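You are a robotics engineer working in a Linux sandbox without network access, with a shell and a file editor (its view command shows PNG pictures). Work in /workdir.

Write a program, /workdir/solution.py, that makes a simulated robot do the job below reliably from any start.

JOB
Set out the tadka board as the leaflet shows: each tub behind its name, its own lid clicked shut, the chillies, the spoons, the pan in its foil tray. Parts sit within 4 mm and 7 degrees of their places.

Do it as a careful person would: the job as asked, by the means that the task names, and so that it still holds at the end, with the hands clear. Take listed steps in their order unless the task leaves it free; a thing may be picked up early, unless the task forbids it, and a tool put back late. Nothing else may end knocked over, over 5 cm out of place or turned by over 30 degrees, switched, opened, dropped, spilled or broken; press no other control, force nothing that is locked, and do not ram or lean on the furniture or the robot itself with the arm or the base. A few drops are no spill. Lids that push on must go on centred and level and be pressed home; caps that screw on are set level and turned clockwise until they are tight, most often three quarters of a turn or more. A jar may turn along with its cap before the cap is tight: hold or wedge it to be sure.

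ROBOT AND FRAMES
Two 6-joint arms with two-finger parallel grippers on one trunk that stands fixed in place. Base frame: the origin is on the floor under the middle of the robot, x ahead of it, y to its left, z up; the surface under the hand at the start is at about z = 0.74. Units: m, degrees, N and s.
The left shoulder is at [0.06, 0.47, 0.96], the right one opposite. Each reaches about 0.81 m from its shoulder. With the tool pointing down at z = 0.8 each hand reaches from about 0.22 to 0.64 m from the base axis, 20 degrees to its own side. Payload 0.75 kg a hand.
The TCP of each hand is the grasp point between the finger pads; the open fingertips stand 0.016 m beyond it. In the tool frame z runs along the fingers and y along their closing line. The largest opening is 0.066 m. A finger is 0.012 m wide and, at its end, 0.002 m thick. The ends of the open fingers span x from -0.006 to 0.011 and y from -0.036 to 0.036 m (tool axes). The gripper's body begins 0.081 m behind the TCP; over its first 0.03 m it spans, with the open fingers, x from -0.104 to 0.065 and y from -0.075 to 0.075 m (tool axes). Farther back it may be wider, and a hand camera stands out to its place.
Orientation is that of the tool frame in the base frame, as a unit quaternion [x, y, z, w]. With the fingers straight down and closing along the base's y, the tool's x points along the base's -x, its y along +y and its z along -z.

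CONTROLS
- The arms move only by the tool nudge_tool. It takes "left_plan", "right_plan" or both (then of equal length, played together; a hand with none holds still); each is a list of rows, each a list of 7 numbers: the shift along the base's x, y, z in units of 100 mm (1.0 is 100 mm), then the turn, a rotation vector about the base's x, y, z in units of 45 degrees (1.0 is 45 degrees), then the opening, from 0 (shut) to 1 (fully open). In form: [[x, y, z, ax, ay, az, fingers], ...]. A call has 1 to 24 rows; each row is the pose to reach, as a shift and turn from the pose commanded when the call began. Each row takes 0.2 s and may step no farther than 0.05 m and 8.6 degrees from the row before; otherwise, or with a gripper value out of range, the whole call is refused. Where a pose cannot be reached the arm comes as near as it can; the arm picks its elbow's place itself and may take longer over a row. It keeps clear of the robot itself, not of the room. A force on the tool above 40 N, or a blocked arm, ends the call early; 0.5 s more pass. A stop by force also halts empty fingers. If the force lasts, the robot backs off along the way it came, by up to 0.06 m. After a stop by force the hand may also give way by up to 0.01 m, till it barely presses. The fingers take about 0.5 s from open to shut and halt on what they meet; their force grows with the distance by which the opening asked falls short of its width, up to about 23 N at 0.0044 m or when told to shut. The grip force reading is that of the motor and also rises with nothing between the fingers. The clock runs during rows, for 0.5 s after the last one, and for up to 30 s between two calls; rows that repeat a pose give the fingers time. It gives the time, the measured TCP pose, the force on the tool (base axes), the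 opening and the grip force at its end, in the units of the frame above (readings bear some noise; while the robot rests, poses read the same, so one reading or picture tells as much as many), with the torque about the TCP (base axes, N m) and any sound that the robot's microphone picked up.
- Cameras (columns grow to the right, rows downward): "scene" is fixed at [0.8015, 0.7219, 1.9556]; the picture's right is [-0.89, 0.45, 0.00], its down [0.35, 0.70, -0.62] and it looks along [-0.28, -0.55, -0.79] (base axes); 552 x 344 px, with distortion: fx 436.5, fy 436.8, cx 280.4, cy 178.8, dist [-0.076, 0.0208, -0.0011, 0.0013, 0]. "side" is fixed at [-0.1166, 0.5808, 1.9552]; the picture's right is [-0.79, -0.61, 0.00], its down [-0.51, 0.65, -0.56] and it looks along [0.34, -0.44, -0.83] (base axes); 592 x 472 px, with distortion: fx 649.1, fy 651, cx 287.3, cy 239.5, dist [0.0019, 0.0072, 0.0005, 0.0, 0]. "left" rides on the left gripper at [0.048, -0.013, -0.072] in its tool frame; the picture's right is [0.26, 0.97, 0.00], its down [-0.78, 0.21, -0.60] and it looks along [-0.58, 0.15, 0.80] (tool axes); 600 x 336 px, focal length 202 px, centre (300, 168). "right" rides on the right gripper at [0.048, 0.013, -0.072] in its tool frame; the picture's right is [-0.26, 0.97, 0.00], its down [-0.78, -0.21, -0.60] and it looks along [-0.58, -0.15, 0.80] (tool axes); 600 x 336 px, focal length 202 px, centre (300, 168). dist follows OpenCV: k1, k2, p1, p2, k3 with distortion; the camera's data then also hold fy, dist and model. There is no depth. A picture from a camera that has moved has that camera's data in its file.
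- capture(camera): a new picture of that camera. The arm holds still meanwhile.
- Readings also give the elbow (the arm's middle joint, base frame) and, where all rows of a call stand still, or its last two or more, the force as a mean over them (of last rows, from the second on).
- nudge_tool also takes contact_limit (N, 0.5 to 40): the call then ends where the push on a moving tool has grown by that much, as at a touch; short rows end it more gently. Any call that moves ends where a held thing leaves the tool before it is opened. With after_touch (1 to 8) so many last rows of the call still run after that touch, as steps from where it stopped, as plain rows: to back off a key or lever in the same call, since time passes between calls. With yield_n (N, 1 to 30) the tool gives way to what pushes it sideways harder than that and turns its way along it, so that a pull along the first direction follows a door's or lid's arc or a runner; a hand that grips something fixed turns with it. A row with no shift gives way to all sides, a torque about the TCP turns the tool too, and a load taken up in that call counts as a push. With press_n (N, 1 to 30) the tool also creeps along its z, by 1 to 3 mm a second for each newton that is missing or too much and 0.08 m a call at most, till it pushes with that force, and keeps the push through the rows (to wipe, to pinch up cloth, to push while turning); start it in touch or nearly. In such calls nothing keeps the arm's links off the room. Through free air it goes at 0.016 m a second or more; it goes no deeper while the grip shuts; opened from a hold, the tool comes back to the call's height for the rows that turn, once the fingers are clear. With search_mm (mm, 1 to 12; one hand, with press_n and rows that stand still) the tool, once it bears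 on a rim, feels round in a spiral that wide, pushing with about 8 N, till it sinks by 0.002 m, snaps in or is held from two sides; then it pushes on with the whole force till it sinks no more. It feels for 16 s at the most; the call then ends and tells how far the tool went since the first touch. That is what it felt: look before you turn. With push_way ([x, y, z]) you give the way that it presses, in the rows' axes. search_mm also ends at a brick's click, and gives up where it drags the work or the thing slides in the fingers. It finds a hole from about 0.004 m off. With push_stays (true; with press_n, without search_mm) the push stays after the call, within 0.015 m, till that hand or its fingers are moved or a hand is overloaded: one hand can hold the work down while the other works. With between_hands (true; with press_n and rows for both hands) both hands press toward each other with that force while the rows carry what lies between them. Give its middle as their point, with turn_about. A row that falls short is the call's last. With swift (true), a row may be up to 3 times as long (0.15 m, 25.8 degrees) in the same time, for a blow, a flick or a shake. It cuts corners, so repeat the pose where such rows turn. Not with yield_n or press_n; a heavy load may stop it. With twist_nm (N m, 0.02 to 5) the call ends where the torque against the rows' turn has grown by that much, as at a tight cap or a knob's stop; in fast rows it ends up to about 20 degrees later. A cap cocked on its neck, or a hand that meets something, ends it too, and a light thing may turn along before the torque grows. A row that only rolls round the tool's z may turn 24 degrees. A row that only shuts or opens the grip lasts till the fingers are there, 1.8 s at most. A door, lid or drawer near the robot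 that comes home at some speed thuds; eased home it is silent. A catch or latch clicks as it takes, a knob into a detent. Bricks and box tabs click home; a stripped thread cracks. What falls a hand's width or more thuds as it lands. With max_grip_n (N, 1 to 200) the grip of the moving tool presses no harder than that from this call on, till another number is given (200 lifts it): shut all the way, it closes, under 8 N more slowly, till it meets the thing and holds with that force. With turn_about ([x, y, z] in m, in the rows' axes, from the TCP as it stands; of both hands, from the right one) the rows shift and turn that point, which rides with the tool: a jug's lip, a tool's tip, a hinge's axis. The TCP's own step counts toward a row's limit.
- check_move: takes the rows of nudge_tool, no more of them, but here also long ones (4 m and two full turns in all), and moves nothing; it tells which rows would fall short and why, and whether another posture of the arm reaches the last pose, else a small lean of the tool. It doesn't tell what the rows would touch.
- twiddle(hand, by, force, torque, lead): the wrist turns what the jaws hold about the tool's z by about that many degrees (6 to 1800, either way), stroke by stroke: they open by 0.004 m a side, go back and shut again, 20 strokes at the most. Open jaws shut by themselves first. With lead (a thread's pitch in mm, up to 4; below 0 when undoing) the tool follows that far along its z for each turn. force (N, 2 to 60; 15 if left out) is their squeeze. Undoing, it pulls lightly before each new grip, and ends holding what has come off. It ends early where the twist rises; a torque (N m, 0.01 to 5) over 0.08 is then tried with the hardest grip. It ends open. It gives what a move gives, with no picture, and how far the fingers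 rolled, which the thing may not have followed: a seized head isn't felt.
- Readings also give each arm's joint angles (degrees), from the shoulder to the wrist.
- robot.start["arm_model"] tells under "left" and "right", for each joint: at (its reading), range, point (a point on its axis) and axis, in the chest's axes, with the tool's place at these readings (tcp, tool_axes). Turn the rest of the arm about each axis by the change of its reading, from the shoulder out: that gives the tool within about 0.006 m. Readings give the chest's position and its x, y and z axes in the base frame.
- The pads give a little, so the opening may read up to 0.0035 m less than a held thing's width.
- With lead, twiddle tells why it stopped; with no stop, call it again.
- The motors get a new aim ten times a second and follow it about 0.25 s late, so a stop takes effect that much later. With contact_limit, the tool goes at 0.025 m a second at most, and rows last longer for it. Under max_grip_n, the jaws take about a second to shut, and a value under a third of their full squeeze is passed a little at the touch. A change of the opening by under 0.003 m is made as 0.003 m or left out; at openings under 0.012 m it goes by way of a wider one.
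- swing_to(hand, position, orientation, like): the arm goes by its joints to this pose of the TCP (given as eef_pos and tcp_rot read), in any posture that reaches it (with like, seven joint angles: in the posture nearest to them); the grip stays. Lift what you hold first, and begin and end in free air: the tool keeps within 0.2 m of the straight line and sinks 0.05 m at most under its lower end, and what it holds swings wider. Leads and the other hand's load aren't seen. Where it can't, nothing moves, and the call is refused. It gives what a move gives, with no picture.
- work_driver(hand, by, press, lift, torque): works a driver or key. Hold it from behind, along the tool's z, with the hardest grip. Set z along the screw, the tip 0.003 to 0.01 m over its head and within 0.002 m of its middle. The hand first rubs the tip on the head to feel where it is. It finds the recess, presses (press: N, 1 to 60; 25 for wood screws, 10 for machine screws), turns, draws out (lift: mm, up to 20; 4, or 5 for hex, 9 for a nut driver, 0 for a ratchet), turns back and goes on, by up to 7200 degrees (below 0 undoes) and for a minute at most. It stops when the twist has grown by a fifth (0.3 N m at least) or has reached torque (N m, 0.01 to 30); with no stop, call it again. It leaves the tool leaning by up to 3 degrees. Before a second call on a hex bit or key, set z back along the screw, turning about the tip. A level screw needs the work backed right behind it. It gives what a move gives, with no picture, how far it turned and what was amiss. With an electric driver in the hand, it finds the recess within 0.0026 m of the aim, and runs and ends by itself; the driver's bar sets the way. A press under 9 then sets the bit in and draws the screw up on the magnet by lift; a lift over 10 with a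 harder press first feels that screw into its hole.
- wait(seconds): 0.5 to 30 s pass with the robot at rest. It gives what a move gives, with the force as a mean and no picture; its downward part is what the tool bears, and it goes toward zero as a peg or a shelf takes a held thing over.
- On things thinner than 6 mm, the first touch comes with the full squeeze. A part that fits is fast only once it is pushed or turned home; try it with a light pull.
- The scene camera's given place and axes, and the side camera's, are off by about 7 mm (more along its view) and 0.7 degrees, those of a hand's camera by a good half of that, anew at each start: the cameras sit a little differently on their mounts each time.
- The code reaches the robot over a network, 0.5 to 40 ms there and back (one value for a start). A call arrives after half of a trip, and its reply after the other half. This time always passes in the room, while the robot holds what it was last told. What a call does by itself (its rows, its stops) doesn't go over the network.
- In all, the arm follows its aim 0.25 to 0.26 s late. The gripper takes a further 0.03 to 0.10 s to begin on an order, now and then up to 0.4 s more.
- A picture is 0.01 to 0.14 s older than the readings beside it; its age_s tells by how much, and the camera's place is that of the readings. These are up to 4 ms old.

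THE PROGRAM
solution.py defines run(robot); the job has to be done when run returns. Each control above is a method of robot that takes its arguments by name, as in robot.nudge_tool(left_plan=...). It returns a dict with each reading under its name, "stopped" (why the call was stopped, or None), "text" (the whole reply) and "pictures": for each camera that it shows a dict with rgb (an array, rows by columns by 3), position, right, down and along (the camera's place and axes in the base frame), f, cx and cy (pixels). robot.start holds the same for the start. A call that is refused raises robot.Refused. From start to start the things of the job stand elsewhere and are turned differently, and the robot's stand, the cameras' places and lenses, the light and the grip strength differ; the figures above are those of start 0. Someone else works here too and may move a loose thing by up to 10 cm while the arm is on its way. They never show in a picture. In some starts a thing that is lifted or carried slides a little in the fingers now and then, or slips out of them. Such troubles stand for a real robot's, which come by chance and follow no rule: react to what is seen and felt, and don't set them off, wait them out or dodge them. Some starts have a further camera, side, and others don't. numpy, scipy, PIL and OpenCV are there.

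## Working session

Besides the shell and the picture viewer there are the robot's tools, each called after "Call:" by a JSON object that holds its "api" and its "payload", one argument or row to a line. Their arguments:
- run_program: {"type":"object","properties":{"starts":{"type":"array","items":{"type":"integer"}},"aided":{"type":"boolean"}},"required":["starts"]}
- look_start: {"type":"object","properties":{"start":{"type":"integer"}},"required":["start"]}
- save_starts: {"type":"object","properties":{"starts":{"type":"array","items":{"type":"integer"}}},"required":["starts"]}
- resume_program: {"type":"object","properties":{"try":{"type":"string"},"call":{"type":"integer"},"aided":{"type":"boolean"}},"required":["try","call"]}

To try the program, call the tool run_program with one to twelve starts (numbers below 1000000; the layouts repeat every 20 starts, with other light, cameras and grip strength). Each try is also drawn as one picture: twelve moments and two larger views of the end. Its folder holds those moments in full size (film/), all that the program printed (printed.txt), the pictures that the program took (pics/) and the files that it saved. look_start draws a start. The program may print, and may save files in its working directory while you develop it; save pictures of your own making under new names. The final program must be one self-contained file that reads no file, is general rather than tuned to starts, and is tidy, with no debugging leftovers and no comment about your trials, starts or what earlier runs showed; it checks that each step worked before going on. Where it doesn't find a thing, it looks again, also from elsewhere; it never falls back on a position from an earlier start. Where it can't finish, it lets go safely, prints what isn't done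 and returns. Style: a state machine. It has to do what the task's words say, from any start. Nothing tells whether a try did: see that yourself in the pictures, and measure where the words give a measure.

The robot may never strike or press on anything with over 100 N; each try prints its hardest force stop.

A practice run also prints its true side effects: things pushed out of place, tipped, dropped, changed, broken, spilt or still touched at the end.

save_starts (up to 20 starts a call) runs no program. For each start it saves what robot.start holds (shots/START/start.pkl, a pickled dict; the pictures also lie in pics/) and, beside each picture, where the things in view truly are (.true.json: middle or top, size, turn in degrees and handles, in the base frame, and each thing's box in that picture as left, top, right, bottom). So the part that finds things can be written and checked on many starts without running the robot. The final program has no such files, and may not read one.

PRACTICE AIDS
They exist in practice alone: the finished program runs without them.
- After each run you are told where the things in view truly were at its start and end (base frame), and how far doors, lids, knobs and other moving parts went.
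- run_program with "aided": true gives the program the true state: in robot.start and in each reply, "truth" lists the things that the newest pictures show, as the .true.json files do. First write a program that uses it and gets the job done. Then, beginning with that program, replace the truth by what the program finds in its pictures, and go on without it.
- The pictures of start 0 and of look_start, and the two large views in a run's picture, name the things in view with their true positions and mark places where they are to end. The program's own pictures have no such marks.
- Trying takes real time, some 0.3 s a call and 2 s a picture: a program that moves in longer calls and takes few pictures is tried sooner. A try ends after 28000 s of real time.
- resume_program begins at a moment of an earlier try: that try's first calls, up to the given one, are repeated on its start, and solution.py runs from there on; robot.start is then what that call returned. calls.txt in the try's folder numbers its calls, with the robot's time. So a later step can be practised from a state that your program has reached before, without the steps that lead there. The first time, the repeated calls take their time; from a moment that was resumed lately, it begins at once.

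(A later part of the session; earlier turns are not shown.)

View /workdir/view/a.png

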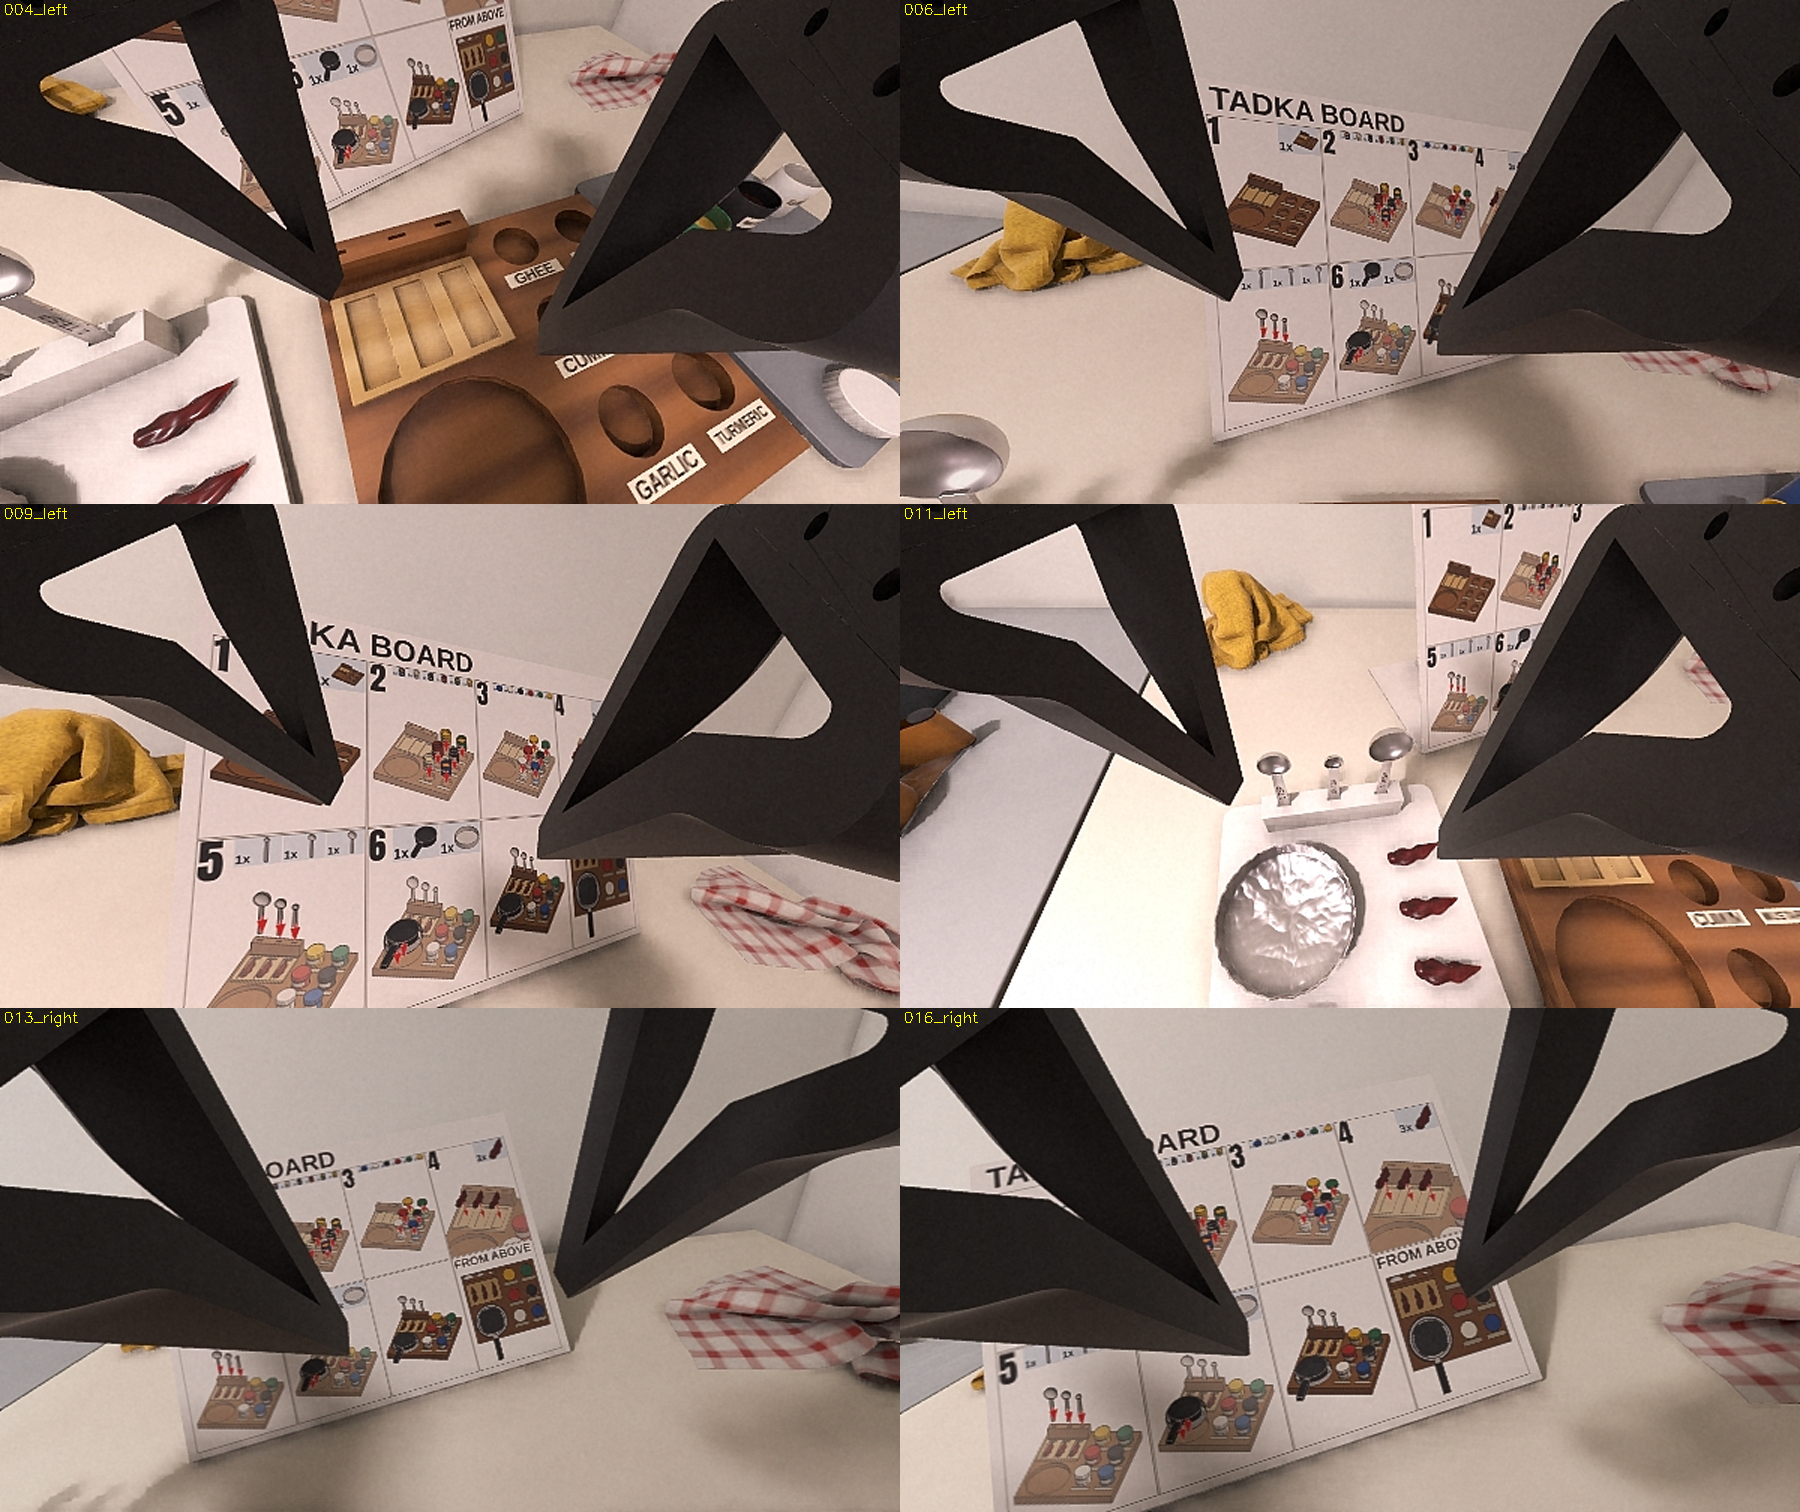

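```bash
cd /workdir; cat > tools/kin.py <<'E'
import numpy as np, pickle
from scipy.spatial.transform import Rotation as Rot
def rot(axis,deg):
    a=np.asarray(axis,float); n=np.linalg.norm(a)
    if n<1e-9: return np.eye(3)
    return Rot.from_rotvec(a/n*np.radians(deg)).as_matrix()
def fk_model(m,q,chest=np.array([0,0,0.96])):
    R=np.eye(3); t=np.zeros(3)
    for i in range(7):
        Ri=rot(m['axis'][i],q[i]-m['at'][i]); p=np.array(m['point'][i])
        t=R@(p-Ri@p)+t; R=R@Ri
    return R@np.array(m['tcp'])+t+chest, R@np.array(m['tool_axes']).T
def ray(c,u,v):
    import cv2
    K=np.array([[c['f'],0,c['cx']],[0,c.get('fy',c['f']),c['cy']],[0,0,1]])
    x,y=cv2.undistortPoints(np.array([[[u,v]]],float),K,np.array(c.get('dist',np.zeros(5)),float))[0,0]
    return np.array(c['right'])*x+np.array(c['down'])*y+np.array(c['along'])
def hit(c,u,v,z):
    d=ray(c,u,v); p=np.array(c['position']); return p+d*(z-p[2])/d[2]
E
python3 - <<'E'
import sys; sys.path.insert(0,'/workdir/tools')
from kin import *; from mont import *
np.set_printoptions(precision=4,suppress=True)
for s in (0,5):
  d=load(s)
  for h in('left','right'):
    m=d['arm_model'][h]
    print(h,*fk_model(m,[0]*7),sep='\n')
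    for j in range(7):
        q=[0]*7
        if j==2: continue
        q[j]=10; p,R=fk_model(m,q); p0,R0=fk_model(m,[0]*7)
        print(j,p,Rot.from_matrix(R@R0.T).as_rotvec(degrees=True))
    P=np.array(m['point']); print(np.linalg.norm(P[3]-P[1]),np.linalg.norm(P[5]-P[3]),np.linalg.norm(np.array(m['tcp'])-P[5]))
d=load(0); c=d['pictures']['side']
print(hit(c,385/3,738/3,.74),hit(c,620/3,358/3,.74))
for z in (.95,1.0,1.05): print(hit(c,97/3,450/3,z),hit(c,408/3,60/3,z))
E
```

```text
left
[0.1195 0.4701 1.7597]
[[ 1.      0.0007 -0.0007]
 [-0.0008  1.     -0.0001]
 [ 0.0007  0.      1.    ]]
0 [0.1186 0.4597 1.7597] [  0.  -0. -10.]
1 [0.2575 0.4701 1.7373] [-0.0002 10.     -0.    ]
3 [0.2063 0.4701 1.7522] [-0.0002 10.      0.    ]
4 [0.1195 0.4701 1.7597] [ -0.0013  -0.0001 -10.    ]
5 [0.1542 0.4701 1.7567] [-0.0005 10.     -0.0001]
6 [0.1195 0.4701 1.7597] [ -0.001    0.0006 -10.    ]
0.30585970640148075 0.3000001499999625 0.19973357254102275
right
[ 0.1195 -0.4701  1.7598]
[[ 1.     -0.0008 -0.0009]
 [ 0.0008  1.     -0.0001]
 [ 0.0008  0.0001  1.    ]]
0 [ 0.1186 -0.4597  1.7598] [ 0. -0. 10.]
1 [ 0.2575 -0.4701  1.7373] [ 0.0002 10.      0.    ]
3 [ 0.2063 -0.4701  1.7522] [ 0.0002 10.      0.    ]
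4 [ 0.1195 -0.4701  1.7598] [ 0.0004 -0.001  10.    ]
5 [ 0.1542 -0.4701  1.7568] [-0.0003 10.      0.0004]
6 [ 0.1195 -0.4701  1.7598] [-0.0009 -0.0005 10.    ]
0.3058947858332992 0.29996883171422994 0.19982021919715734
left
[0.1195 0.4699 1.7597]
[[ 1.      0.0008 -0.0009]
 [-0.0008  1.     -0.    ]
 [ 0.001  -0.      1.    ]]
0 [0.1186 0.4596 1.7597] [ -0.  -0. -10.]
1 [0.2574 0.4699 1.7372] [ 0. 10. -0.]
3 [0.2062 0.4699 1.7521] [ 0. 10.  0.]
4 [0.1195 0.4699 1.7597] [  0.0011   0.0009 -10.    ]
5 [0.1542 0.4699 1.7566] [ 0.0003 10.      0.0001]
6 [0.1195 0.4699 1.7597] [  0.0011   0.0002 -10.    ]
0.3058968943941733 0.29990426805899245 0.19972693859367094
right
[ 0.1195 -0.47    1.7598]
[[ 1.     -0.0007 -0.0007]
 [ 0.0007  1.     -0.0001]
 [ 0.0006  0.0001  1.    ]]
0 [ 0.1186 -0.4597  1.7598] [-0. -0. 10.]
1 [ 0.2575 -0.47    1.7373] [ 0.0007 10.      0.    ]
3 [ 0.2063 -0.47    1.7522] [ 0.0007 10.      0.    ]
4 [ 0.1195 -0.47    1.7598] [ 0.0007  0.0008 10.    ]
5 [ 0.1542 -0.47    1.7567] [ 0.0002 10.      0.0003]
6 [ 0.1195 -0.47    1.7598] [ 0.0011 -0.0012 10.    ]
0.3058380290284385 0.30005961074426524 0.1997225575642371
[0.6594 0.1655 0.74  ] [ 0.7826 -0.2344  0.74  ]
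[0.8523 0.1921 0.95  ] [ 0.9838 -0.2352  0.95  ]
[0.8041 0.2115 1.    ] [ 0.929  -0.1946  1.    ]
[0.7559 0.2308 1.05  ] [ 0.8743 -0.154   1.05  ]
```

```bash
cd /workdir; python3 - <<'E'
s=open('solution.py').read()
s=s[:s.index('def run')]+'''
def run(robot):
    a=A(robot)
    BL=np.array([0.659,0.166,0.74]); BR=np.array([0.783,-0.234,0.74]); TL=np.array([0.775,0.222,1.03])
    u=BR-BL; v=TL-BL; n=np.cross(u,v); n/=np.linalg.norm(n); print(n)
    a.go('left',[0.40,0.35,1.05],tool_R(-20,10))
    for (i,j) in [(3,1),(3,0),(2,0),(2,1),(1,1),(1,0)]:
        P=BL+u*(i+.5)/4+v*(0.23+0.44*j)
        cam=P+n*0.135
        R=tool_R(30,58)
        p=cam-R.apply([0.048,0.013,-0.072])
        print('dist tip',(p+R.apply([0,0,0.016])-BL)@n)
        a.go('right',p,R); a.cap('right')
    a.go('right',[0.4,-0.3,1.0],tool_R(20,10))
    for (i,j) in [(1,1),(0,1),(0,0),(1,0)]:
        P=BL+u*(i+.5)/4+v*(0.23+0.44*j)
        cam=P+n*0.135
        R=tool_R(-15,55)
        p=cam-R.apply([0.048,-0.013,-0.072])
        print('dist tip',(p+R.apply([0,0,0.016])-BL)@n)
        a.go('left',p,R); a.cap('left')
'''
open('solution.py','w').write(s)
E
```

```text
(no output)
```

Call:
{"api": "run_program", "payload": {
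  "starts": [0]
}}

```text
start 0: the program ran to its end; ended at 21 s after 22 calls; force stops 0; side effects: none; picture: runs/004_start0/film.png
truly, at the start (base frame, m): tadka board middle [0.444, -0.033, 0.771], turned -92.0 degrees; ghee tub middle [0.54, -0.243, 0.773], turned -62.0 degrees; hing tub middle [0.477, -0.245, 0.773], turned -90.0 degrees; cumin tub middle [0.56, -0.391, 0.773], turned 8.0 degrees; mustard tub middle [0.477, -0.325, 0.773], turned -90.0 degrees; garlic tub middle [0.477, -0.405, 0.773], turned -90.0 degrees; turmeric tub middle [0.557, -0.325, 0.773], turned -90.0 degrees; large ghee spoon middle [0.573, 0.24, 0.818], turned -85.0 degrees; medium cumin spoon middle [0.561, 0.344, 0.811], turned -85.0 degrees; small hing spoon middle [0.563, 0.292, 0.806], turned -85.0 degrees; foil drip tray middle [0.455, 0.338, 0.762], turned -85.0 degrees; black tadka pan middle [0.333, 0.282, 0.77], turned -77.0 degrees; whole chilli middle [0.401, 0.198, 0.755], turned -94.0 degrees; whole chilli middle [0.453, 0.203, 0.755], turned -85.0 degrees; whole chilli middle [0.505, 0.207, 0.755], turned -76.0 degrees; yellow lid middle [0.317, -0.325, 0.755], turned 90.0 degrees
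truly, at the end (base frame, m): tadka board middle [0.444, -0.033, 0.771], turned -92.0 degrees; ghee tub middle [0.54, -0.243, 0.773], turned -62.0 degrees; hing tub middle [0.477, -0.245, 0.773], turned -90.0 degrees; cumin tub middle [0.56, -0.391, 0.773], turned 8.0 degrees; mustard tub middle [0.477, -0.325, 0.773], turned -90.0 degrees; garlic tub middle [0.477, -0.405, 0.773], turned -90.0 degrees; turmeric tub middle [0.557, -0.325, 0.773], turned -90.0 degrees; large ghee spoon middle [0.573, 0.24, 0.818], turned -85.0 degrees; medium cumin spoon middle [0.561, 0.344, 0.811], turned -85.0 degrees; small hing spoon middle [0.563, 0.292, 0.806], turned -85.0 degrees; foil drip tray middle [0.455, 0.338, 0.762], turned -85.0 degrees; black tadka pan middle [0.333, 0.282, 0.77], turned -77.0 degrees; whole chilli middle [0.401, 0.198, 0.755], turned -94.0 degrees; whole chilli middle [0.453, 0.203, 0.755], turned -85.0 degrees; whole chilli middle [0.505, 0.207, 0.755], turned -76.0 degrees; yellow lid middle [0.317, -0.325, 0.755], turned 90.0 degrees
[-0.87451449 -0.27109949  0.40215604]
left err [ 0.9 -3.9  3.3] [-0.3  1.1  0.1] None [] [4.4, -1.7, 1.4] [19.6, -5.3, 0.0, 98.0, 0.7, 78.3, -0.4] t 2.6 1.63
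dist tip 0.04063675566931638
right err [-90.2 -15.2   0.5] [-2.9 11.9 -5.1] None [] [-3.8, -0.9, -1.3] [24.1, 60.7, 0.0, 14.8, 2.7, 58.4, 0.3] t 5.7 1.83
cap right 0.43 None
dist tip 0.04063675566931635
right err [-3.8  0.8  0.8] [-0.3 -0.1  0.5] None [] [-4.4, -1.0, 0.8] [21.0, 63.4, 0.0, 40.3, 23.3, 20.4, -27.4] t 7.2 1.0
cap right 0.44 None
dist tip 0.04063675566931636
right err [  7.8 -23.5  -3.5] [ 0.1 -0.1  0.2] None [] [-8.0, -5.4, 0.9] [28.4, 70.4, 0.0, 27.1, 3.9, 24.5, -4.5] t 8.6 0.87
cap right 0.31 None
dist tip 0.04063675566931639
right err [ -42.9  -48.  -128.5] [ 0.1 -0.1  0.2] None [] [-7.7, -4.3, 0.6] [28.4, 70.5, 0.0, 26.4, 3.7, 25.2, -4.3] t 9.3 0.52
cap right 0.26 None
dist tip 0.04063675566931643
right err [ -11.8 -148.3 -128.3] [0.  0.2 0. ] None [] [-7.7, -3.7, 1.4] [28.4, 70.5, 0.0, 26.2, 3.3, 25.5, -3.8] t 10.0 0.5
cap right 0.35 None
dist tip 0.0406367556693164
right err [  34.7 -114.4    2. ] [ 0.  -0.1  0.1] None [] [-4.7, -2.9, 1.2] [29.4, 70.5, 0.0, 25.7, 1.4, 25.7, -1.6] t 10.9 0.68
cap right 0.42 None
right err [4.3 5.4 7.9] [ 0.1 -1.2  0.1] None [] [4.2, 2.0, 0.2] [27.9, -1.0, 0.0, 102.0, -2.0, 68.1, 8.3] t 14.2 2.19
dist tip 0.04700871149854065
left err [-92.1  89.2  14.6] [ 3.2 11.  -1.7] None [] [-3.6, 2.4, -0.6] [35.5, 57.6, 0.0, 17.7, -14.4, 63.6, 20.3] t 17.4 1.86
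cap left 0.43 None
dist tip 0.04700871149854067
left err [-21.8   1.1  -0.4] [ 1.6  4.1 -0.5] None [] [-0.9, 1.1, 1.3] [33.2, 63.3, 0.0, 13.0, -16.8, 55.7, 20.6] t 18.5 0.72
cap left 0.3 None
dist tip 0.047008711498540634
left err [-1.3 -2.8  7.9] [-0.7 -0.5  0.3] None [] [0.8, -0.6, 1.4] [37.7, 56.8, 0.0, 51.6, -46.9, 25.7, 57.7] t 20.1 1.4
cap left 0.36 None
dist tip 0.04700871149854061
left err [-23.3  57.2  -2.4] [ 0.  -0.3 -0.3] None [] [0.2, 0.2, 1.6] [40.2, 70.5, 0.0, 25.9, -35.7, 36.5, 44.7] t 21.2 0.73
cap left 0.39 None
```

```bash
cd /workdir; cd runs/004_start0/pics; ls; python3 /workdir/tools/sheet.py a 1.5 2 r $(ls *_right.png | tail -n 5 | head -2) $(ls *_left.png | tail -n 4)
```

```text
000_left.json
000_left.png
000_right.json
000_right.png
000_scene.json
000_scene.png
000_side.json
000_side.png
004_right.json
004_right.png
006_right.json
006_right.png
008_right.json
008_right.png
010_right.json
010_right.png
012_right.json
012_right.png
015_right.json
015_right.png
019_left.json
019_left.png
021_left.json
021_left.png
023_left.json
023_left.png
025_left.json
025_left.png
```

View /workdir/view/a.png

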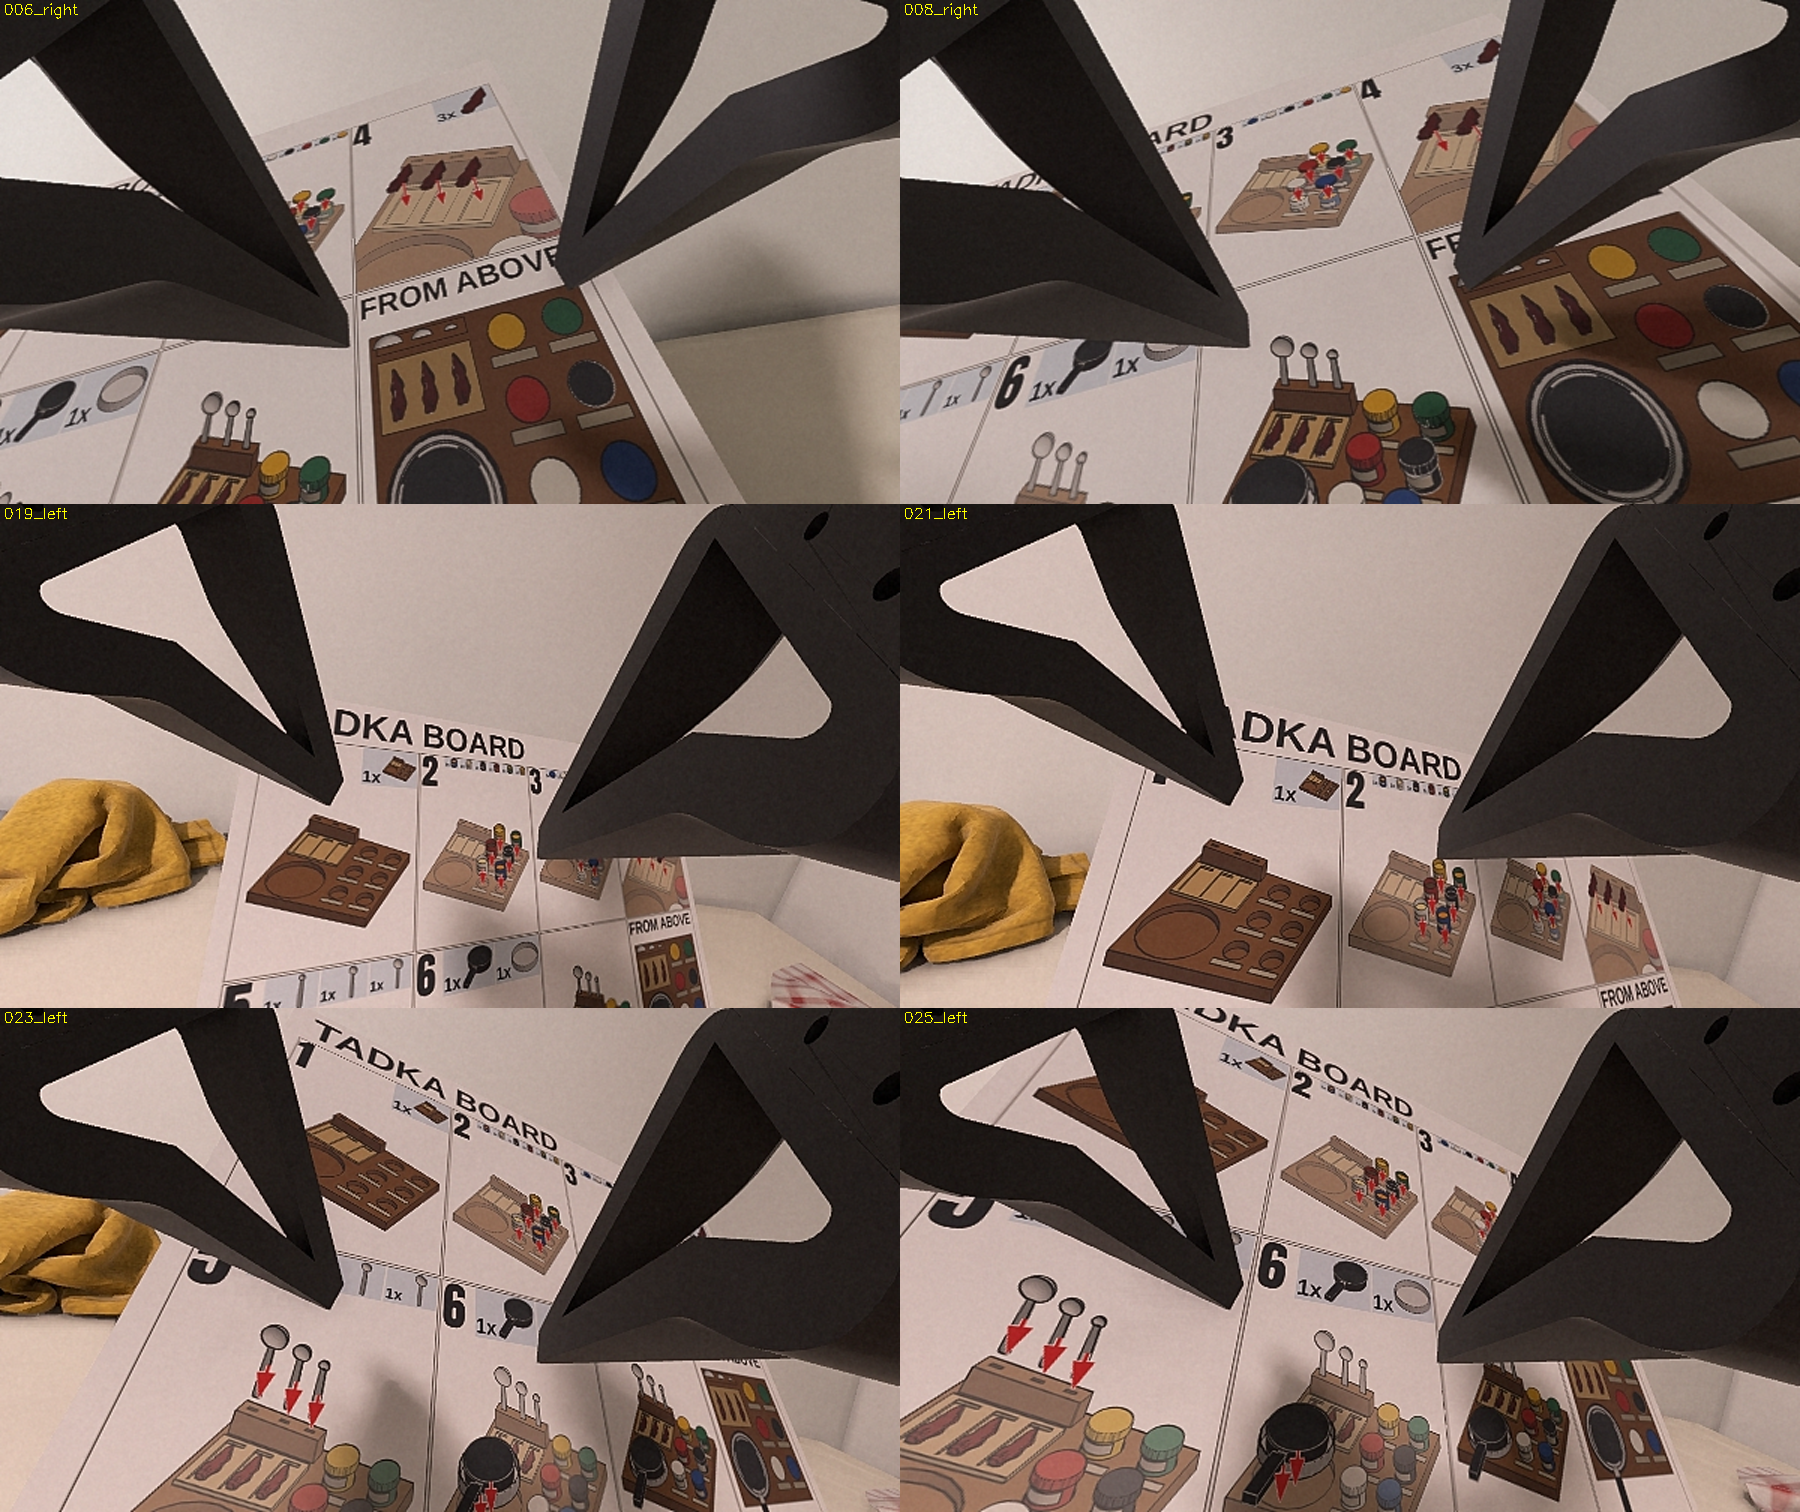

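```bash
cd /workdir; python3 - <<'E'
import cv2,numpy as np
def crop(f,x0,y0,x1,y1,k):
    im=cv2.imread('runs/004_start0/pics/'+f)[::-1,::-1][y0:y1,x0:x1]
    im=np.clip((im/255.)**0.8*1.25*255,0,255).astype(np.uint8)
    return cv2.resize(im,None,fx=k,fy=k,interpolation=cv2.INTER_LANCZOS4)
a=crop('008_right.png',210,136,600,336,4); b=crop('006_right.png',230,86,425,336,4)[:800]; c=crop('025_left.png',0,136,195,336,4)
cv2.imwrite('view/a.png',np.vstack([a,np.hstack([b,c])]))
E
```

```text
(no output)
```

View /workdir/view/a.png

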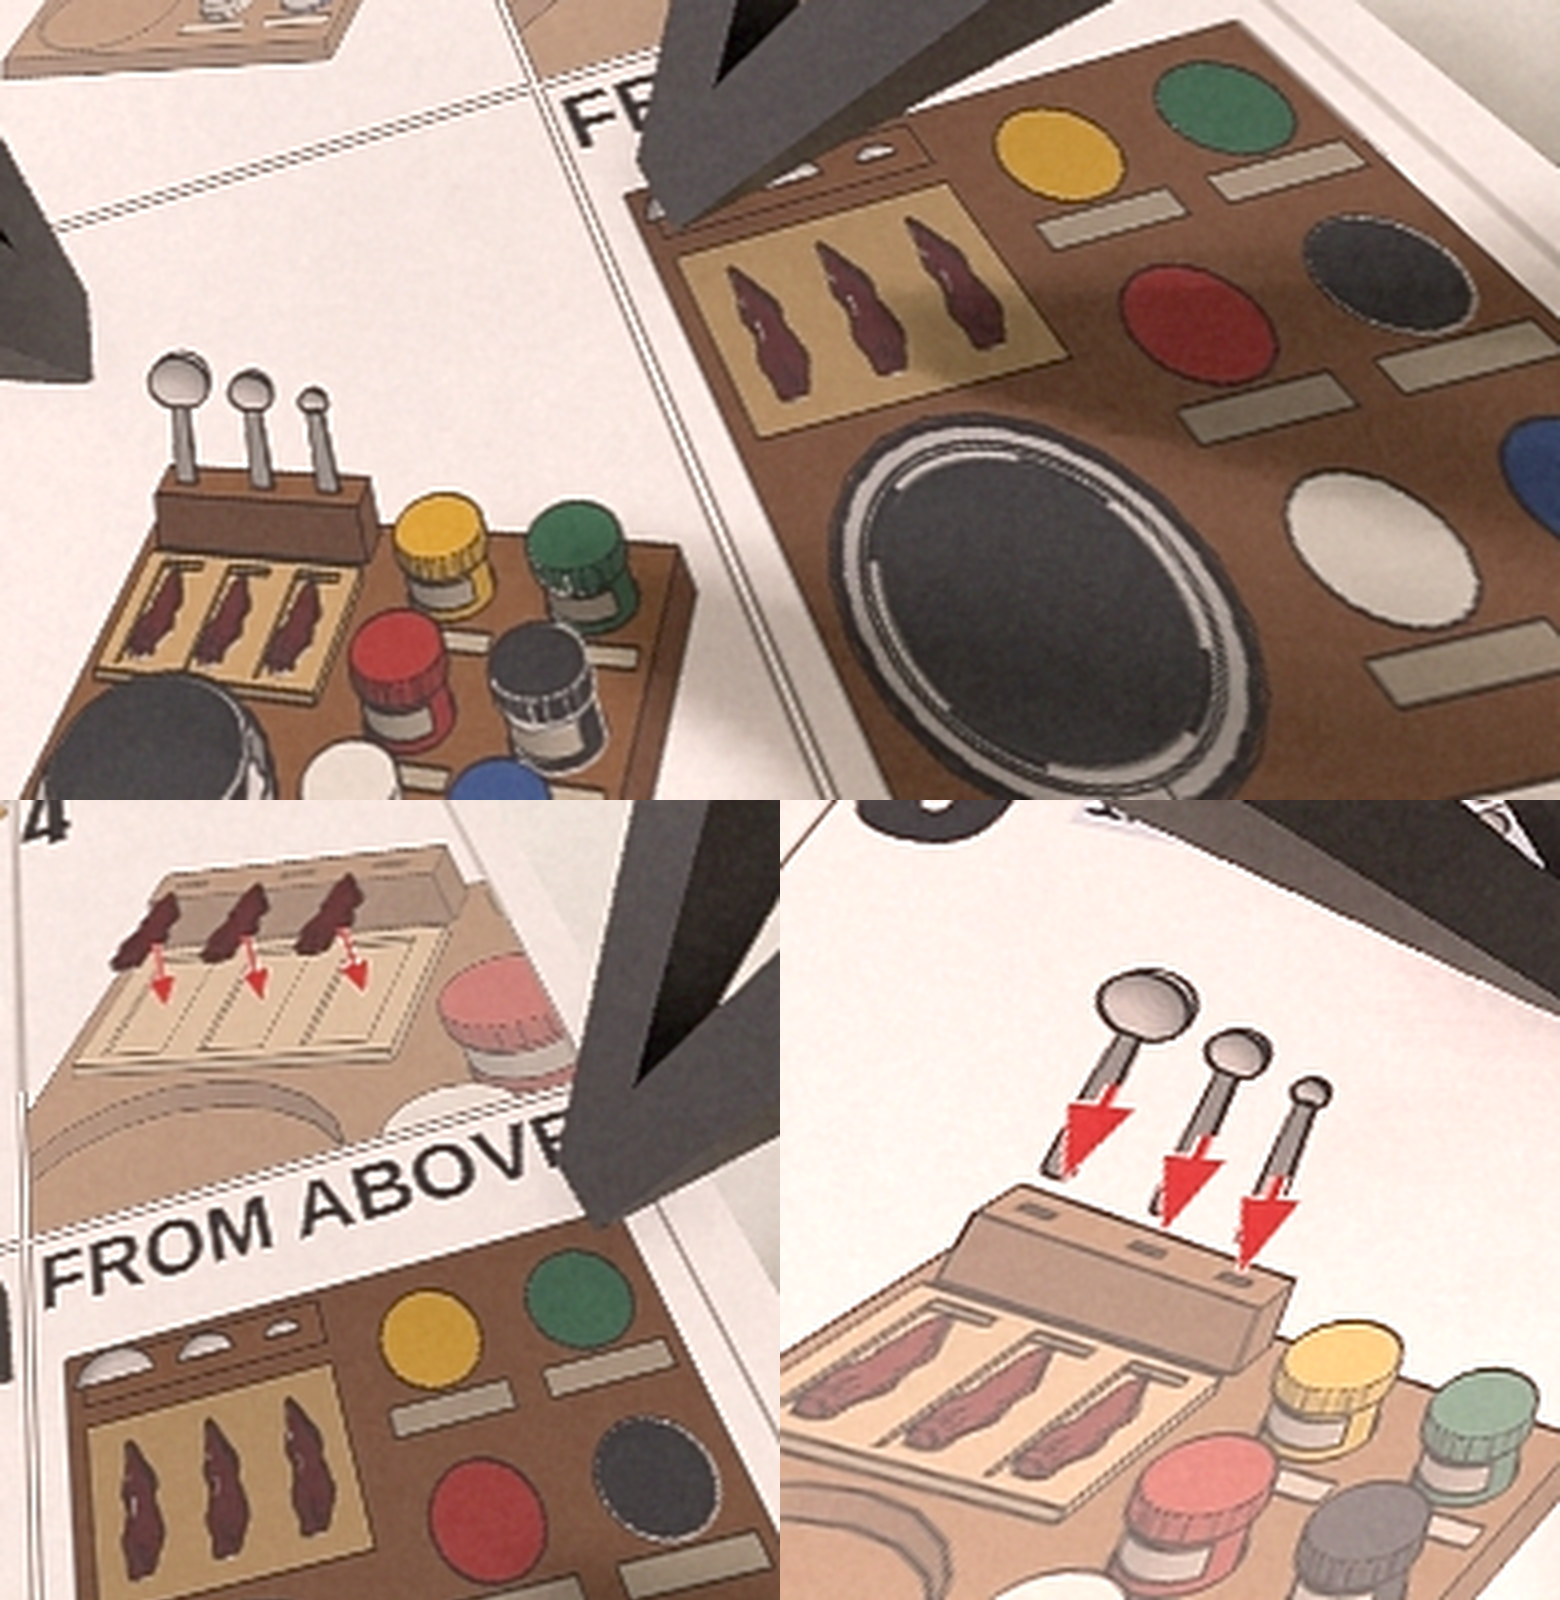

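```bash
cd /workdir
python3 - <<'E'
s=open('solution.py').read()
s=s[:s.index('def run')]+'''
def run(robot):
    a=A(robot)
    a.go('left',[0.30,0.35,1.05],tool_R(-20,0))
    for p,az,l in [([0.40,-0.12,0.92],30,0),([0.42,-0.10,0.86],0,0),([0.47,-0.12,0.85],30,0),([0.45,-0.08,0.85],90,0),([0.38,-0.10,0.84],-40,0),([0.49,-0.09,0.85],40,25),([0.42,-0.02,0.87],40,10)]:
        a.go('right',p,tool_R(az,l)); a.cap('right')
    a.go('right',[0.45,-0.25,0.95],tool_R(30,40))
    for g in (1,.85,.7,.55,.4,.25,.1,0):
        a.last=robot.nudge_tool(right_plan=[[0,0,0,0,0,0,g]]*2); print(g,a.last['right_gripper_width'],a.last['right_grip_force']); a.cap('right')
    a.go('right',[0.30,-0.35,1.05],tool_R(20,0))
    for p,az,l in [([0.42,0.08,0.92],-30,0),([0.40,0.05,0.86],0,0),([0.47,0.06,0.85],-30,0),([0.52,0.06,0.85],-30,15),([0.55,0.06,0.83],-30,25),([0.54,0.04,0.83],0,35),([0.45,0.06,0.86],-90,0),([0.37,0.05,0.85],-50,0)]:
        a.go('left',p,tool_R(az,l)); a.cap('left')
    a.go('left',[0.45,0.25,0.98],tool_R(-30,40))
    for g in (1,.85,.7,.55,.4,.25,.1,0):
        a.last=robot.nudge_tool(left_plan=[[0,0,0,0,0,0,g]]*2); print(g,a.last['left_gripper_width'],a.last['left_grip_force']); a.cap('left')
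    a.go('left',[0.385,0.04,0.83],tool_R(-40,0),0); a.cap('left')
    a.last=robot.nudge_tool(left_plan=[[0,0,-0.1*k,0,0,0,0] for k in range(1,10)],contact_limit=6); print(a.last['text']); a.cap('left')
    a.last=robot.nudge_tool(left_plan=[[0,0,0.03,0,0,0,0]]); print(a.last['left_eef_pos'])
    for k in range(8):
        a.last=robot.nudge_tool(left_plan=[[-0.1,0,0,0,0,0,0],[-0.2,0,0,0,0,0,0]]); print(a.last['left_eef_pos'],a.last['left_contact_force'],a.last['stopped'],a.last['truth'][0])
    a.cap('side')
    a.last=robot.nudge_tool(left_plan=[[0.1,0,0.3,0,0,0,0],[0.1,0,0.7,0,0,0,0]])
'''
open('solution.py','w').write(s)
E
```

```text
(no output)
```

Call:
{"api": "run_program", "payload": {
  "starts": [0],
  "aided": true
}}

```text
start 0: the program ran to its end; ended at 69 s after 81 calls; force stops 0; side effects: none; picture: runs/005_start0/film.png
truly, at the start (base frame, m): tadka board middle [0.444, -0.033, 0.771], turned -92.0 degrees; ghee tub middle [0.54, -0.243, 0.773], turned -62.0 degrees; hing tub middle [0.477, -0.245, 0.773], turned -90.0 degrees; cumin tub middle [0.56, -0.391, 0.773], turned 8.0 degrees; mustard tub middle [0.477, -0.325, 0.773], turned -90.0 degrees; garlic tub middle [0.477, -0.405, 0.773], turned -90.0 degrees; turmeric tub middle [0.557, -0.325, 0.773], turned -90.0 degrees; large ghee spoon middle [0.573, 0.24, 0.818], turned -85.0 degrees; medium cumin spoon middle [0.561, 0.344, 0.811], turned -85.0 degrees; small hing spoon middle [0.563, 0.292, 0.806], turned -85.0 degrees; foil drip tray middle [0.455, 0.338, 0.762], turned -85.0 degrees; black tadka pan middle [0.333, 0.282, 0.77], turned -77.0 degrees; whole chilli middle [0.401, 0.198, 0.755], turned -94.0 degrees; whole chilli middle [0.453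, 0.203, 0.755], turned -85.0 degrees; whole chilli middle [0.505, 0.207, 0.755], turned -76.0 degrees; yellow lid middle [0.317, -0.325, 0.755], turned 90.0 degrees
truly, at the end (base frame, m): tadka board middle [0.375, -0.021, 0.771], turned -86.0 degrees; ghee tub middle [0.54, -0.243, 0.773], turned -62.0 degrees; hing tub middle [0.477, -0.245, 0.773], turned -90.0 degrees; cumin tub middle [0.56, -0.391, 0.773], turned 8.0 degrees; mustard tub middle [0.477, -0.325, 0.773], turned -90.0 degrees; garlic tub middle [0.477, -0.405, 0.773], turned -90.0 degrees; turmeric tub middle [0.557, -0.325, 0.773], turned -90.0 degrees; large ghee spoon middle [0.573, 0.24, 0.818], turned -85.0 degrees; medium cumin spoon middle [0.561, 0.344, 0.811], turned -85.0 degrees; small hing spoon middle [0.563, 0.292, 0.806], turned -85.0 degrees; foil drip tray middle [0.455, 0.338, 0.762], turned -85.0 degrees; black tadka pan middle [0.333, 0.282, 0.77], turned -77.0 degrees; whole chilli middle [0.401, 0.198, 0.755], turned -94.0 degrees; whole chilli middle [0.453, 0.203, 0.755], turned -85.0 degrees; whole chilli middle [0.505, 0.207, 0.755], turned -76.0 degrees; yellow lid middle [0.317, -0.325, 0.755], turned 90.0 degrees
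t_eef_pos: [0.3843, 0.0421, 0.7646]
left_tcp_rot: [0.343, 0.939, -0.001, 0.007]
left_contact_force: [-1.3, 3.1, -0.5]
left_ft_torque: [-0.07, -0.08, 0.0]
left_gripper_width: 0.0
left_grip_force: 17.9
left_joint angles: [53.0, 50.5, 0.0, 67.4, -0.5, 61.4, 13.0]
left_elbow: [0.222, 0.2549, 1.105]
right_eef_pos: [0.301, -0.3478, 1.0585]
right_tcp_rot: [-0.177, 0.984, 0.002, 0.003]
right_contact_force: [-1.3, 0.3, 0.3]
right_ft_torque: [0.04, 0.0, 0.01]
right_gripper_width: 0.0658
right_grip_force: 0.1
right_joint angles: [26.8, -17.1, 0.0, 108.3, 0.1, 88.4, 6.3]
right_elbow: [0.0319, -0.4841, 1.264]
left joints allow a turn about the tool's z of: [180.0, -160.0]
chest position: [0.0, 0.0002, 0.9599]
chest axes: [[1.0, 0.0, 0.0], [0.0, 1.0, 0.0], [0.0, 0.0, 1.0]]
stopped in row 9 (left hand): the force on the tool changed by as much as was asked; the commanded pose now lies on the row's line, as far along as the tool got
cap left 0.46 None
[0.3844, 0.0418, 0.7662]
[0.3714, 0.0445, 0.7644] [5.0, -3.6, 0.7] None {'name': 'tadka board', 'centre': [0.444, -0.033, 0.771], 'size': [0.29, 0.26, 0.062], 'yaw': -92.0, 'tilt': 0, 'foot_top_z': [0.74, 0.802]}
[0.3559, 0.0457, 0.7645] [4.1, -3.8, 2.3] None {'name': 'tadka board', 'centre': [0.444, -0.033, 0.771], 'size': [0.29, 0.26, 0.062], 'yaw': -92.0, 'tilt': 0, 'foot_top_z': [0.74, 0.802]}
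[0.3377, 0.0463, 0.7643] [7.2, -5.7, -0.2] None {'name': 'tadka board', 'centre': [0.444, -0.033, 0.771], 'size': [0.29, 0.26, 0.062], 'yaw': -92.0, 'tilt': 0, 'foot_top_z': [0.74, 0.802]}
[0.3285, 0.0504, 0.767] [8.5, -5.3, 0.2] None {'name': 'tadka board', 'centre': [0.436, -0.03, 0.771], 'size': [0.29, 0.26, 0.062], 'yaw': -92.0, 'tilt': 0, 'foot_top_z': [0.74, 0.802]}
[0.3148, 0.0514, 0.7695] [10.4, -2.9, 2.4] None {'name': 'tadka board', 'centre': [0.425, -0.028, 0.771], 'size': [0.29, 0.26, 0.062], 'yaw': -91.0, 'tilt': 0, 'foot_top_z': [0.74, 0.802]}
[0.2977, 0.0514, 0.7716] [11.0, -1.9, 2.7] None {'name': 'tadka board', 'centre': [0.411, -0.025, 0.771], 'size': [0.29, 0.26, 0.062], 'yaw': -89.0, 'tilt': 0, 'foot_top_z': [0.74, 0.802]}
[0.2812, 0.0504, 0.7732] [8.4, -3.5, 0.6] None {'name': 'tadka board', 'centre': [0.397, -0.023, 0.771], 'size': [0.29, 0.26, 0.062], 'yaw': -88.0, 'tilt': 0, 'foot_top_z': [0.74, 0.802]}
[0.2643, 0.0495, 0.7746] [12.2, -2.2, 7.3] None {'name': 'tadka board', 'centre': [0.382, -0.021, 0.771], 'size': [0.29, 0.26, 0.062], 'yaw': -86.0, 'tilt': 0, 'foot_top_z': [0.74, 0.802]}
cap side 0.66 None
```

```bash
cd /workdir; cd runs/005_start0/pics; grep -v "^cap\|^left_\|^right_" ../printed.txt | cut -c1-150 | head -40; ls *.png | tr '\n' ' '; python3 /workdir/tools/sheet.py a 1.5 2 r $(ls *_right.png | sed -n '3p;4p;6p;7p') $(ls *_left.png | sed -n '4p;5p;6p;7p')
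```

```text
left err [ 1.3 -4.7  7.3] [-0.9  0.3  0.2] None [] [3.4, -1.7, 1.2] [26.7, -16.7, 0.0, 108.1, 0.8, 88.4, 6.8] t 2.5 1.78
right err [-2.6 -6.2  1.1] [-0.1  0.8 -0.6] None [] [-3.2, -3.2, -0.2] [45.3, 28.1, 0.0, 76.5, 0.5, 76.1, 15.7] t 4.3 1.16
right err [-2.5  0.6 -3.2] [-0.8 -0.3  0.7] None [] [-4.1, -3.8, -0.2] [46.4, 38.5, 0.0, 71.2, -0.9, 70.6, 45.9] t 5.6 0.86
right err [ 2.3  1.1 -1.1] [ 0.7  0.4 -0.3] None [] [-5.0, -2.8, -0.5] [40.2, 44.5, 0.0, 61.7, 0.8, 73.7, 10.2] t 6.9 0.8
right err [1.  1.9 2. ] [ 0.4  1.1 -0.2] None [] [-5.6, -5.1, -0.4] [44.7, 47.9, 0.0, 54.7, 1.0, 77.9, -45.4] t 9.0 1.35
right err [-0.1 -1.3 -8.6] [-2.7  1.2  0.5] None [] [5.1, 4.4, -0.5] [49.4, 37.2, 0.0, 78.9, -0.8, 66.8, 89.2] t 12.9 2.56
right err [-4.8 -0.7 -0.4] [-0.   3.   0.4] None [] [-2.2, -0.9, -0.3] [41.3, 35.9, 0.0, 80.6, 2.0, 40.8, -0.1] t 15.7 1.75
right err [1.8 2.1 5.7] [ 0.6 -0.8  0.5] None [] [-3.8, -5.5, -0.4] [52.1, 43.3, 0.0, 59.4, -2.4, 66.6, 12.2] t 17.0 0.89
right err [ 5.7  1.6 -1.9] [-0.3  0.6  0.2] None [] [4.1, 2.7, 0.1] [28.9, 2.0, 0.0, 119.1, 2.7, 19.5, -3.6] t 19.3 1.56
1 0.0661 0.0
0.85 0.056 0.1
0.7 0.0459 0.0
0.55 0.0361 0.0
0.4 0.026 0.0
0.25 0.0171 0.0
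0.1 0.0059 0.0
0 0.0 17.9
right err [0.6 2.5 3.7] [0.1 0.  0.5] None [] [0.5, 0.7, -2.5] [26.9, -16.8, 0.0, 108.9, 0.1, 87.9, 6.3] t 29.8 1.42
left err [ 1.4  5.4 -6.4] [ 0.2  0.2 -0. ] None [] [-4.5, 4.0, -0.6] [46.8, 38.2, 0.0, 60.6, 0.0, 81.6, 16.8] t 32.5 1.98
left err [-2.2 -2.3  1.6] [ 0.7 -0.2 -0.3] None [] [-3.1, 3.3, 0.3] [51.6, 44.0, 0.0, 60.2, -0.6, 76.3, 51.3] t 33.8 0.91
left err [ 1.2  1.7 -1.2] [-0.2  0.4  0.7] None [] [-5.8, 5.8, -0.4] [44.6, 55.7, 0.0, 40.3, 0.5, 84.2, 15.2] t 35.1 0.86
left err [ -2.    1.7 -17. ] [ 1.   1.5 -0.1] None [] [7.3, -6.3, -1.2] [42.7, 53.2, 0.0, 49.2, -3.2, 64.7, 13.6] t 36.0 0.69
left err [-1.   0.2 -2.7] [ 0.2  0.2 -0.5] None [] [6.1, -5.2, -1.3] [41.4, 51.0, 0.0, 57.2, -6.2, 47.6, 14.0] t 36.9 0.64
left err [-0.3 -2.5 17.1] [ 0.3 -2.1 -0.5] None [] [-4.7, 5.5, 1.2] [50.3, 52.9, 0.0, 54.0, -35.4, 53.1, 66.3] t 38.5 1.03
left err [3.5 2.4 1.4] [-0.2  0.9  1.1] None [] [-6.6, 4.0, -1.2] [45.7, 51.2, 0.0, 46.6, 0.8, 82.7, -43.3] t 41.4 1.97
left err [ -3.2  -1.5 -10.1] [ 1.4  0.3 -0.7] None [] [3.5, -6.5, -0.6] [54.2, 41.9, 0.0, 68.4, -0.6, 71.1, 3.5] t 42.9 1.06
left err [ 2.4 -3.3  7.1] [-0.2 -0.   0.1] None [] [3.3, -1.6, -0.2] [29.5, -2.0, 0.0, 116.0, 0.8, 25.9, -1.0] t 45.2 1.6
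1 0.0661 0.1
0.85 0.056 0.1
0.7 0.0459 0.1
0.55 0.0361 0.1
0.4 0.026 0.1
0.25 0.0171 0.0
0.1 0.0059 0.1
0 0.0 18.1
left err [-3.1  3.6  4.7] [-0.1 -0.7 -0.2] None [] [-2.8, 4.4, 1.1] [53.1, 43.6, 0.0, 66.2, -0.6, 69.7, 13.0] t 56.1 1.49
time: 60.1
left joints allow a turn about the tool's z of: [180.0, -160.0]
chest position: [0.0, 0.0002, 0.9599]
chest axes: [[1.0, 0.0, 0.0], [0.0, 1.0, 0.0], [0.0, 0.0, 1.0]]
000_left.png 000_right.png 000_scene.png 000_side.png 003_right.png 006_right.png 008_right.png 010_right.png 013_right.png 015_right.png 017_right.png 021_right.png 023_right.png 025_right.png 027_right.png 030_right.png 032_right.png 034_right.png 036_right.png 040_left.png 042_left.png 045_left.png 047_left.png 049_left.png 051_left.png 054_left.png 056_left.png 059_left.png 062_left.png 064_left.png 066_left.png 068_left.png 070_left.png 073_left.png 075_left.png 077_left.png 080_left.png 091_side.png 
```

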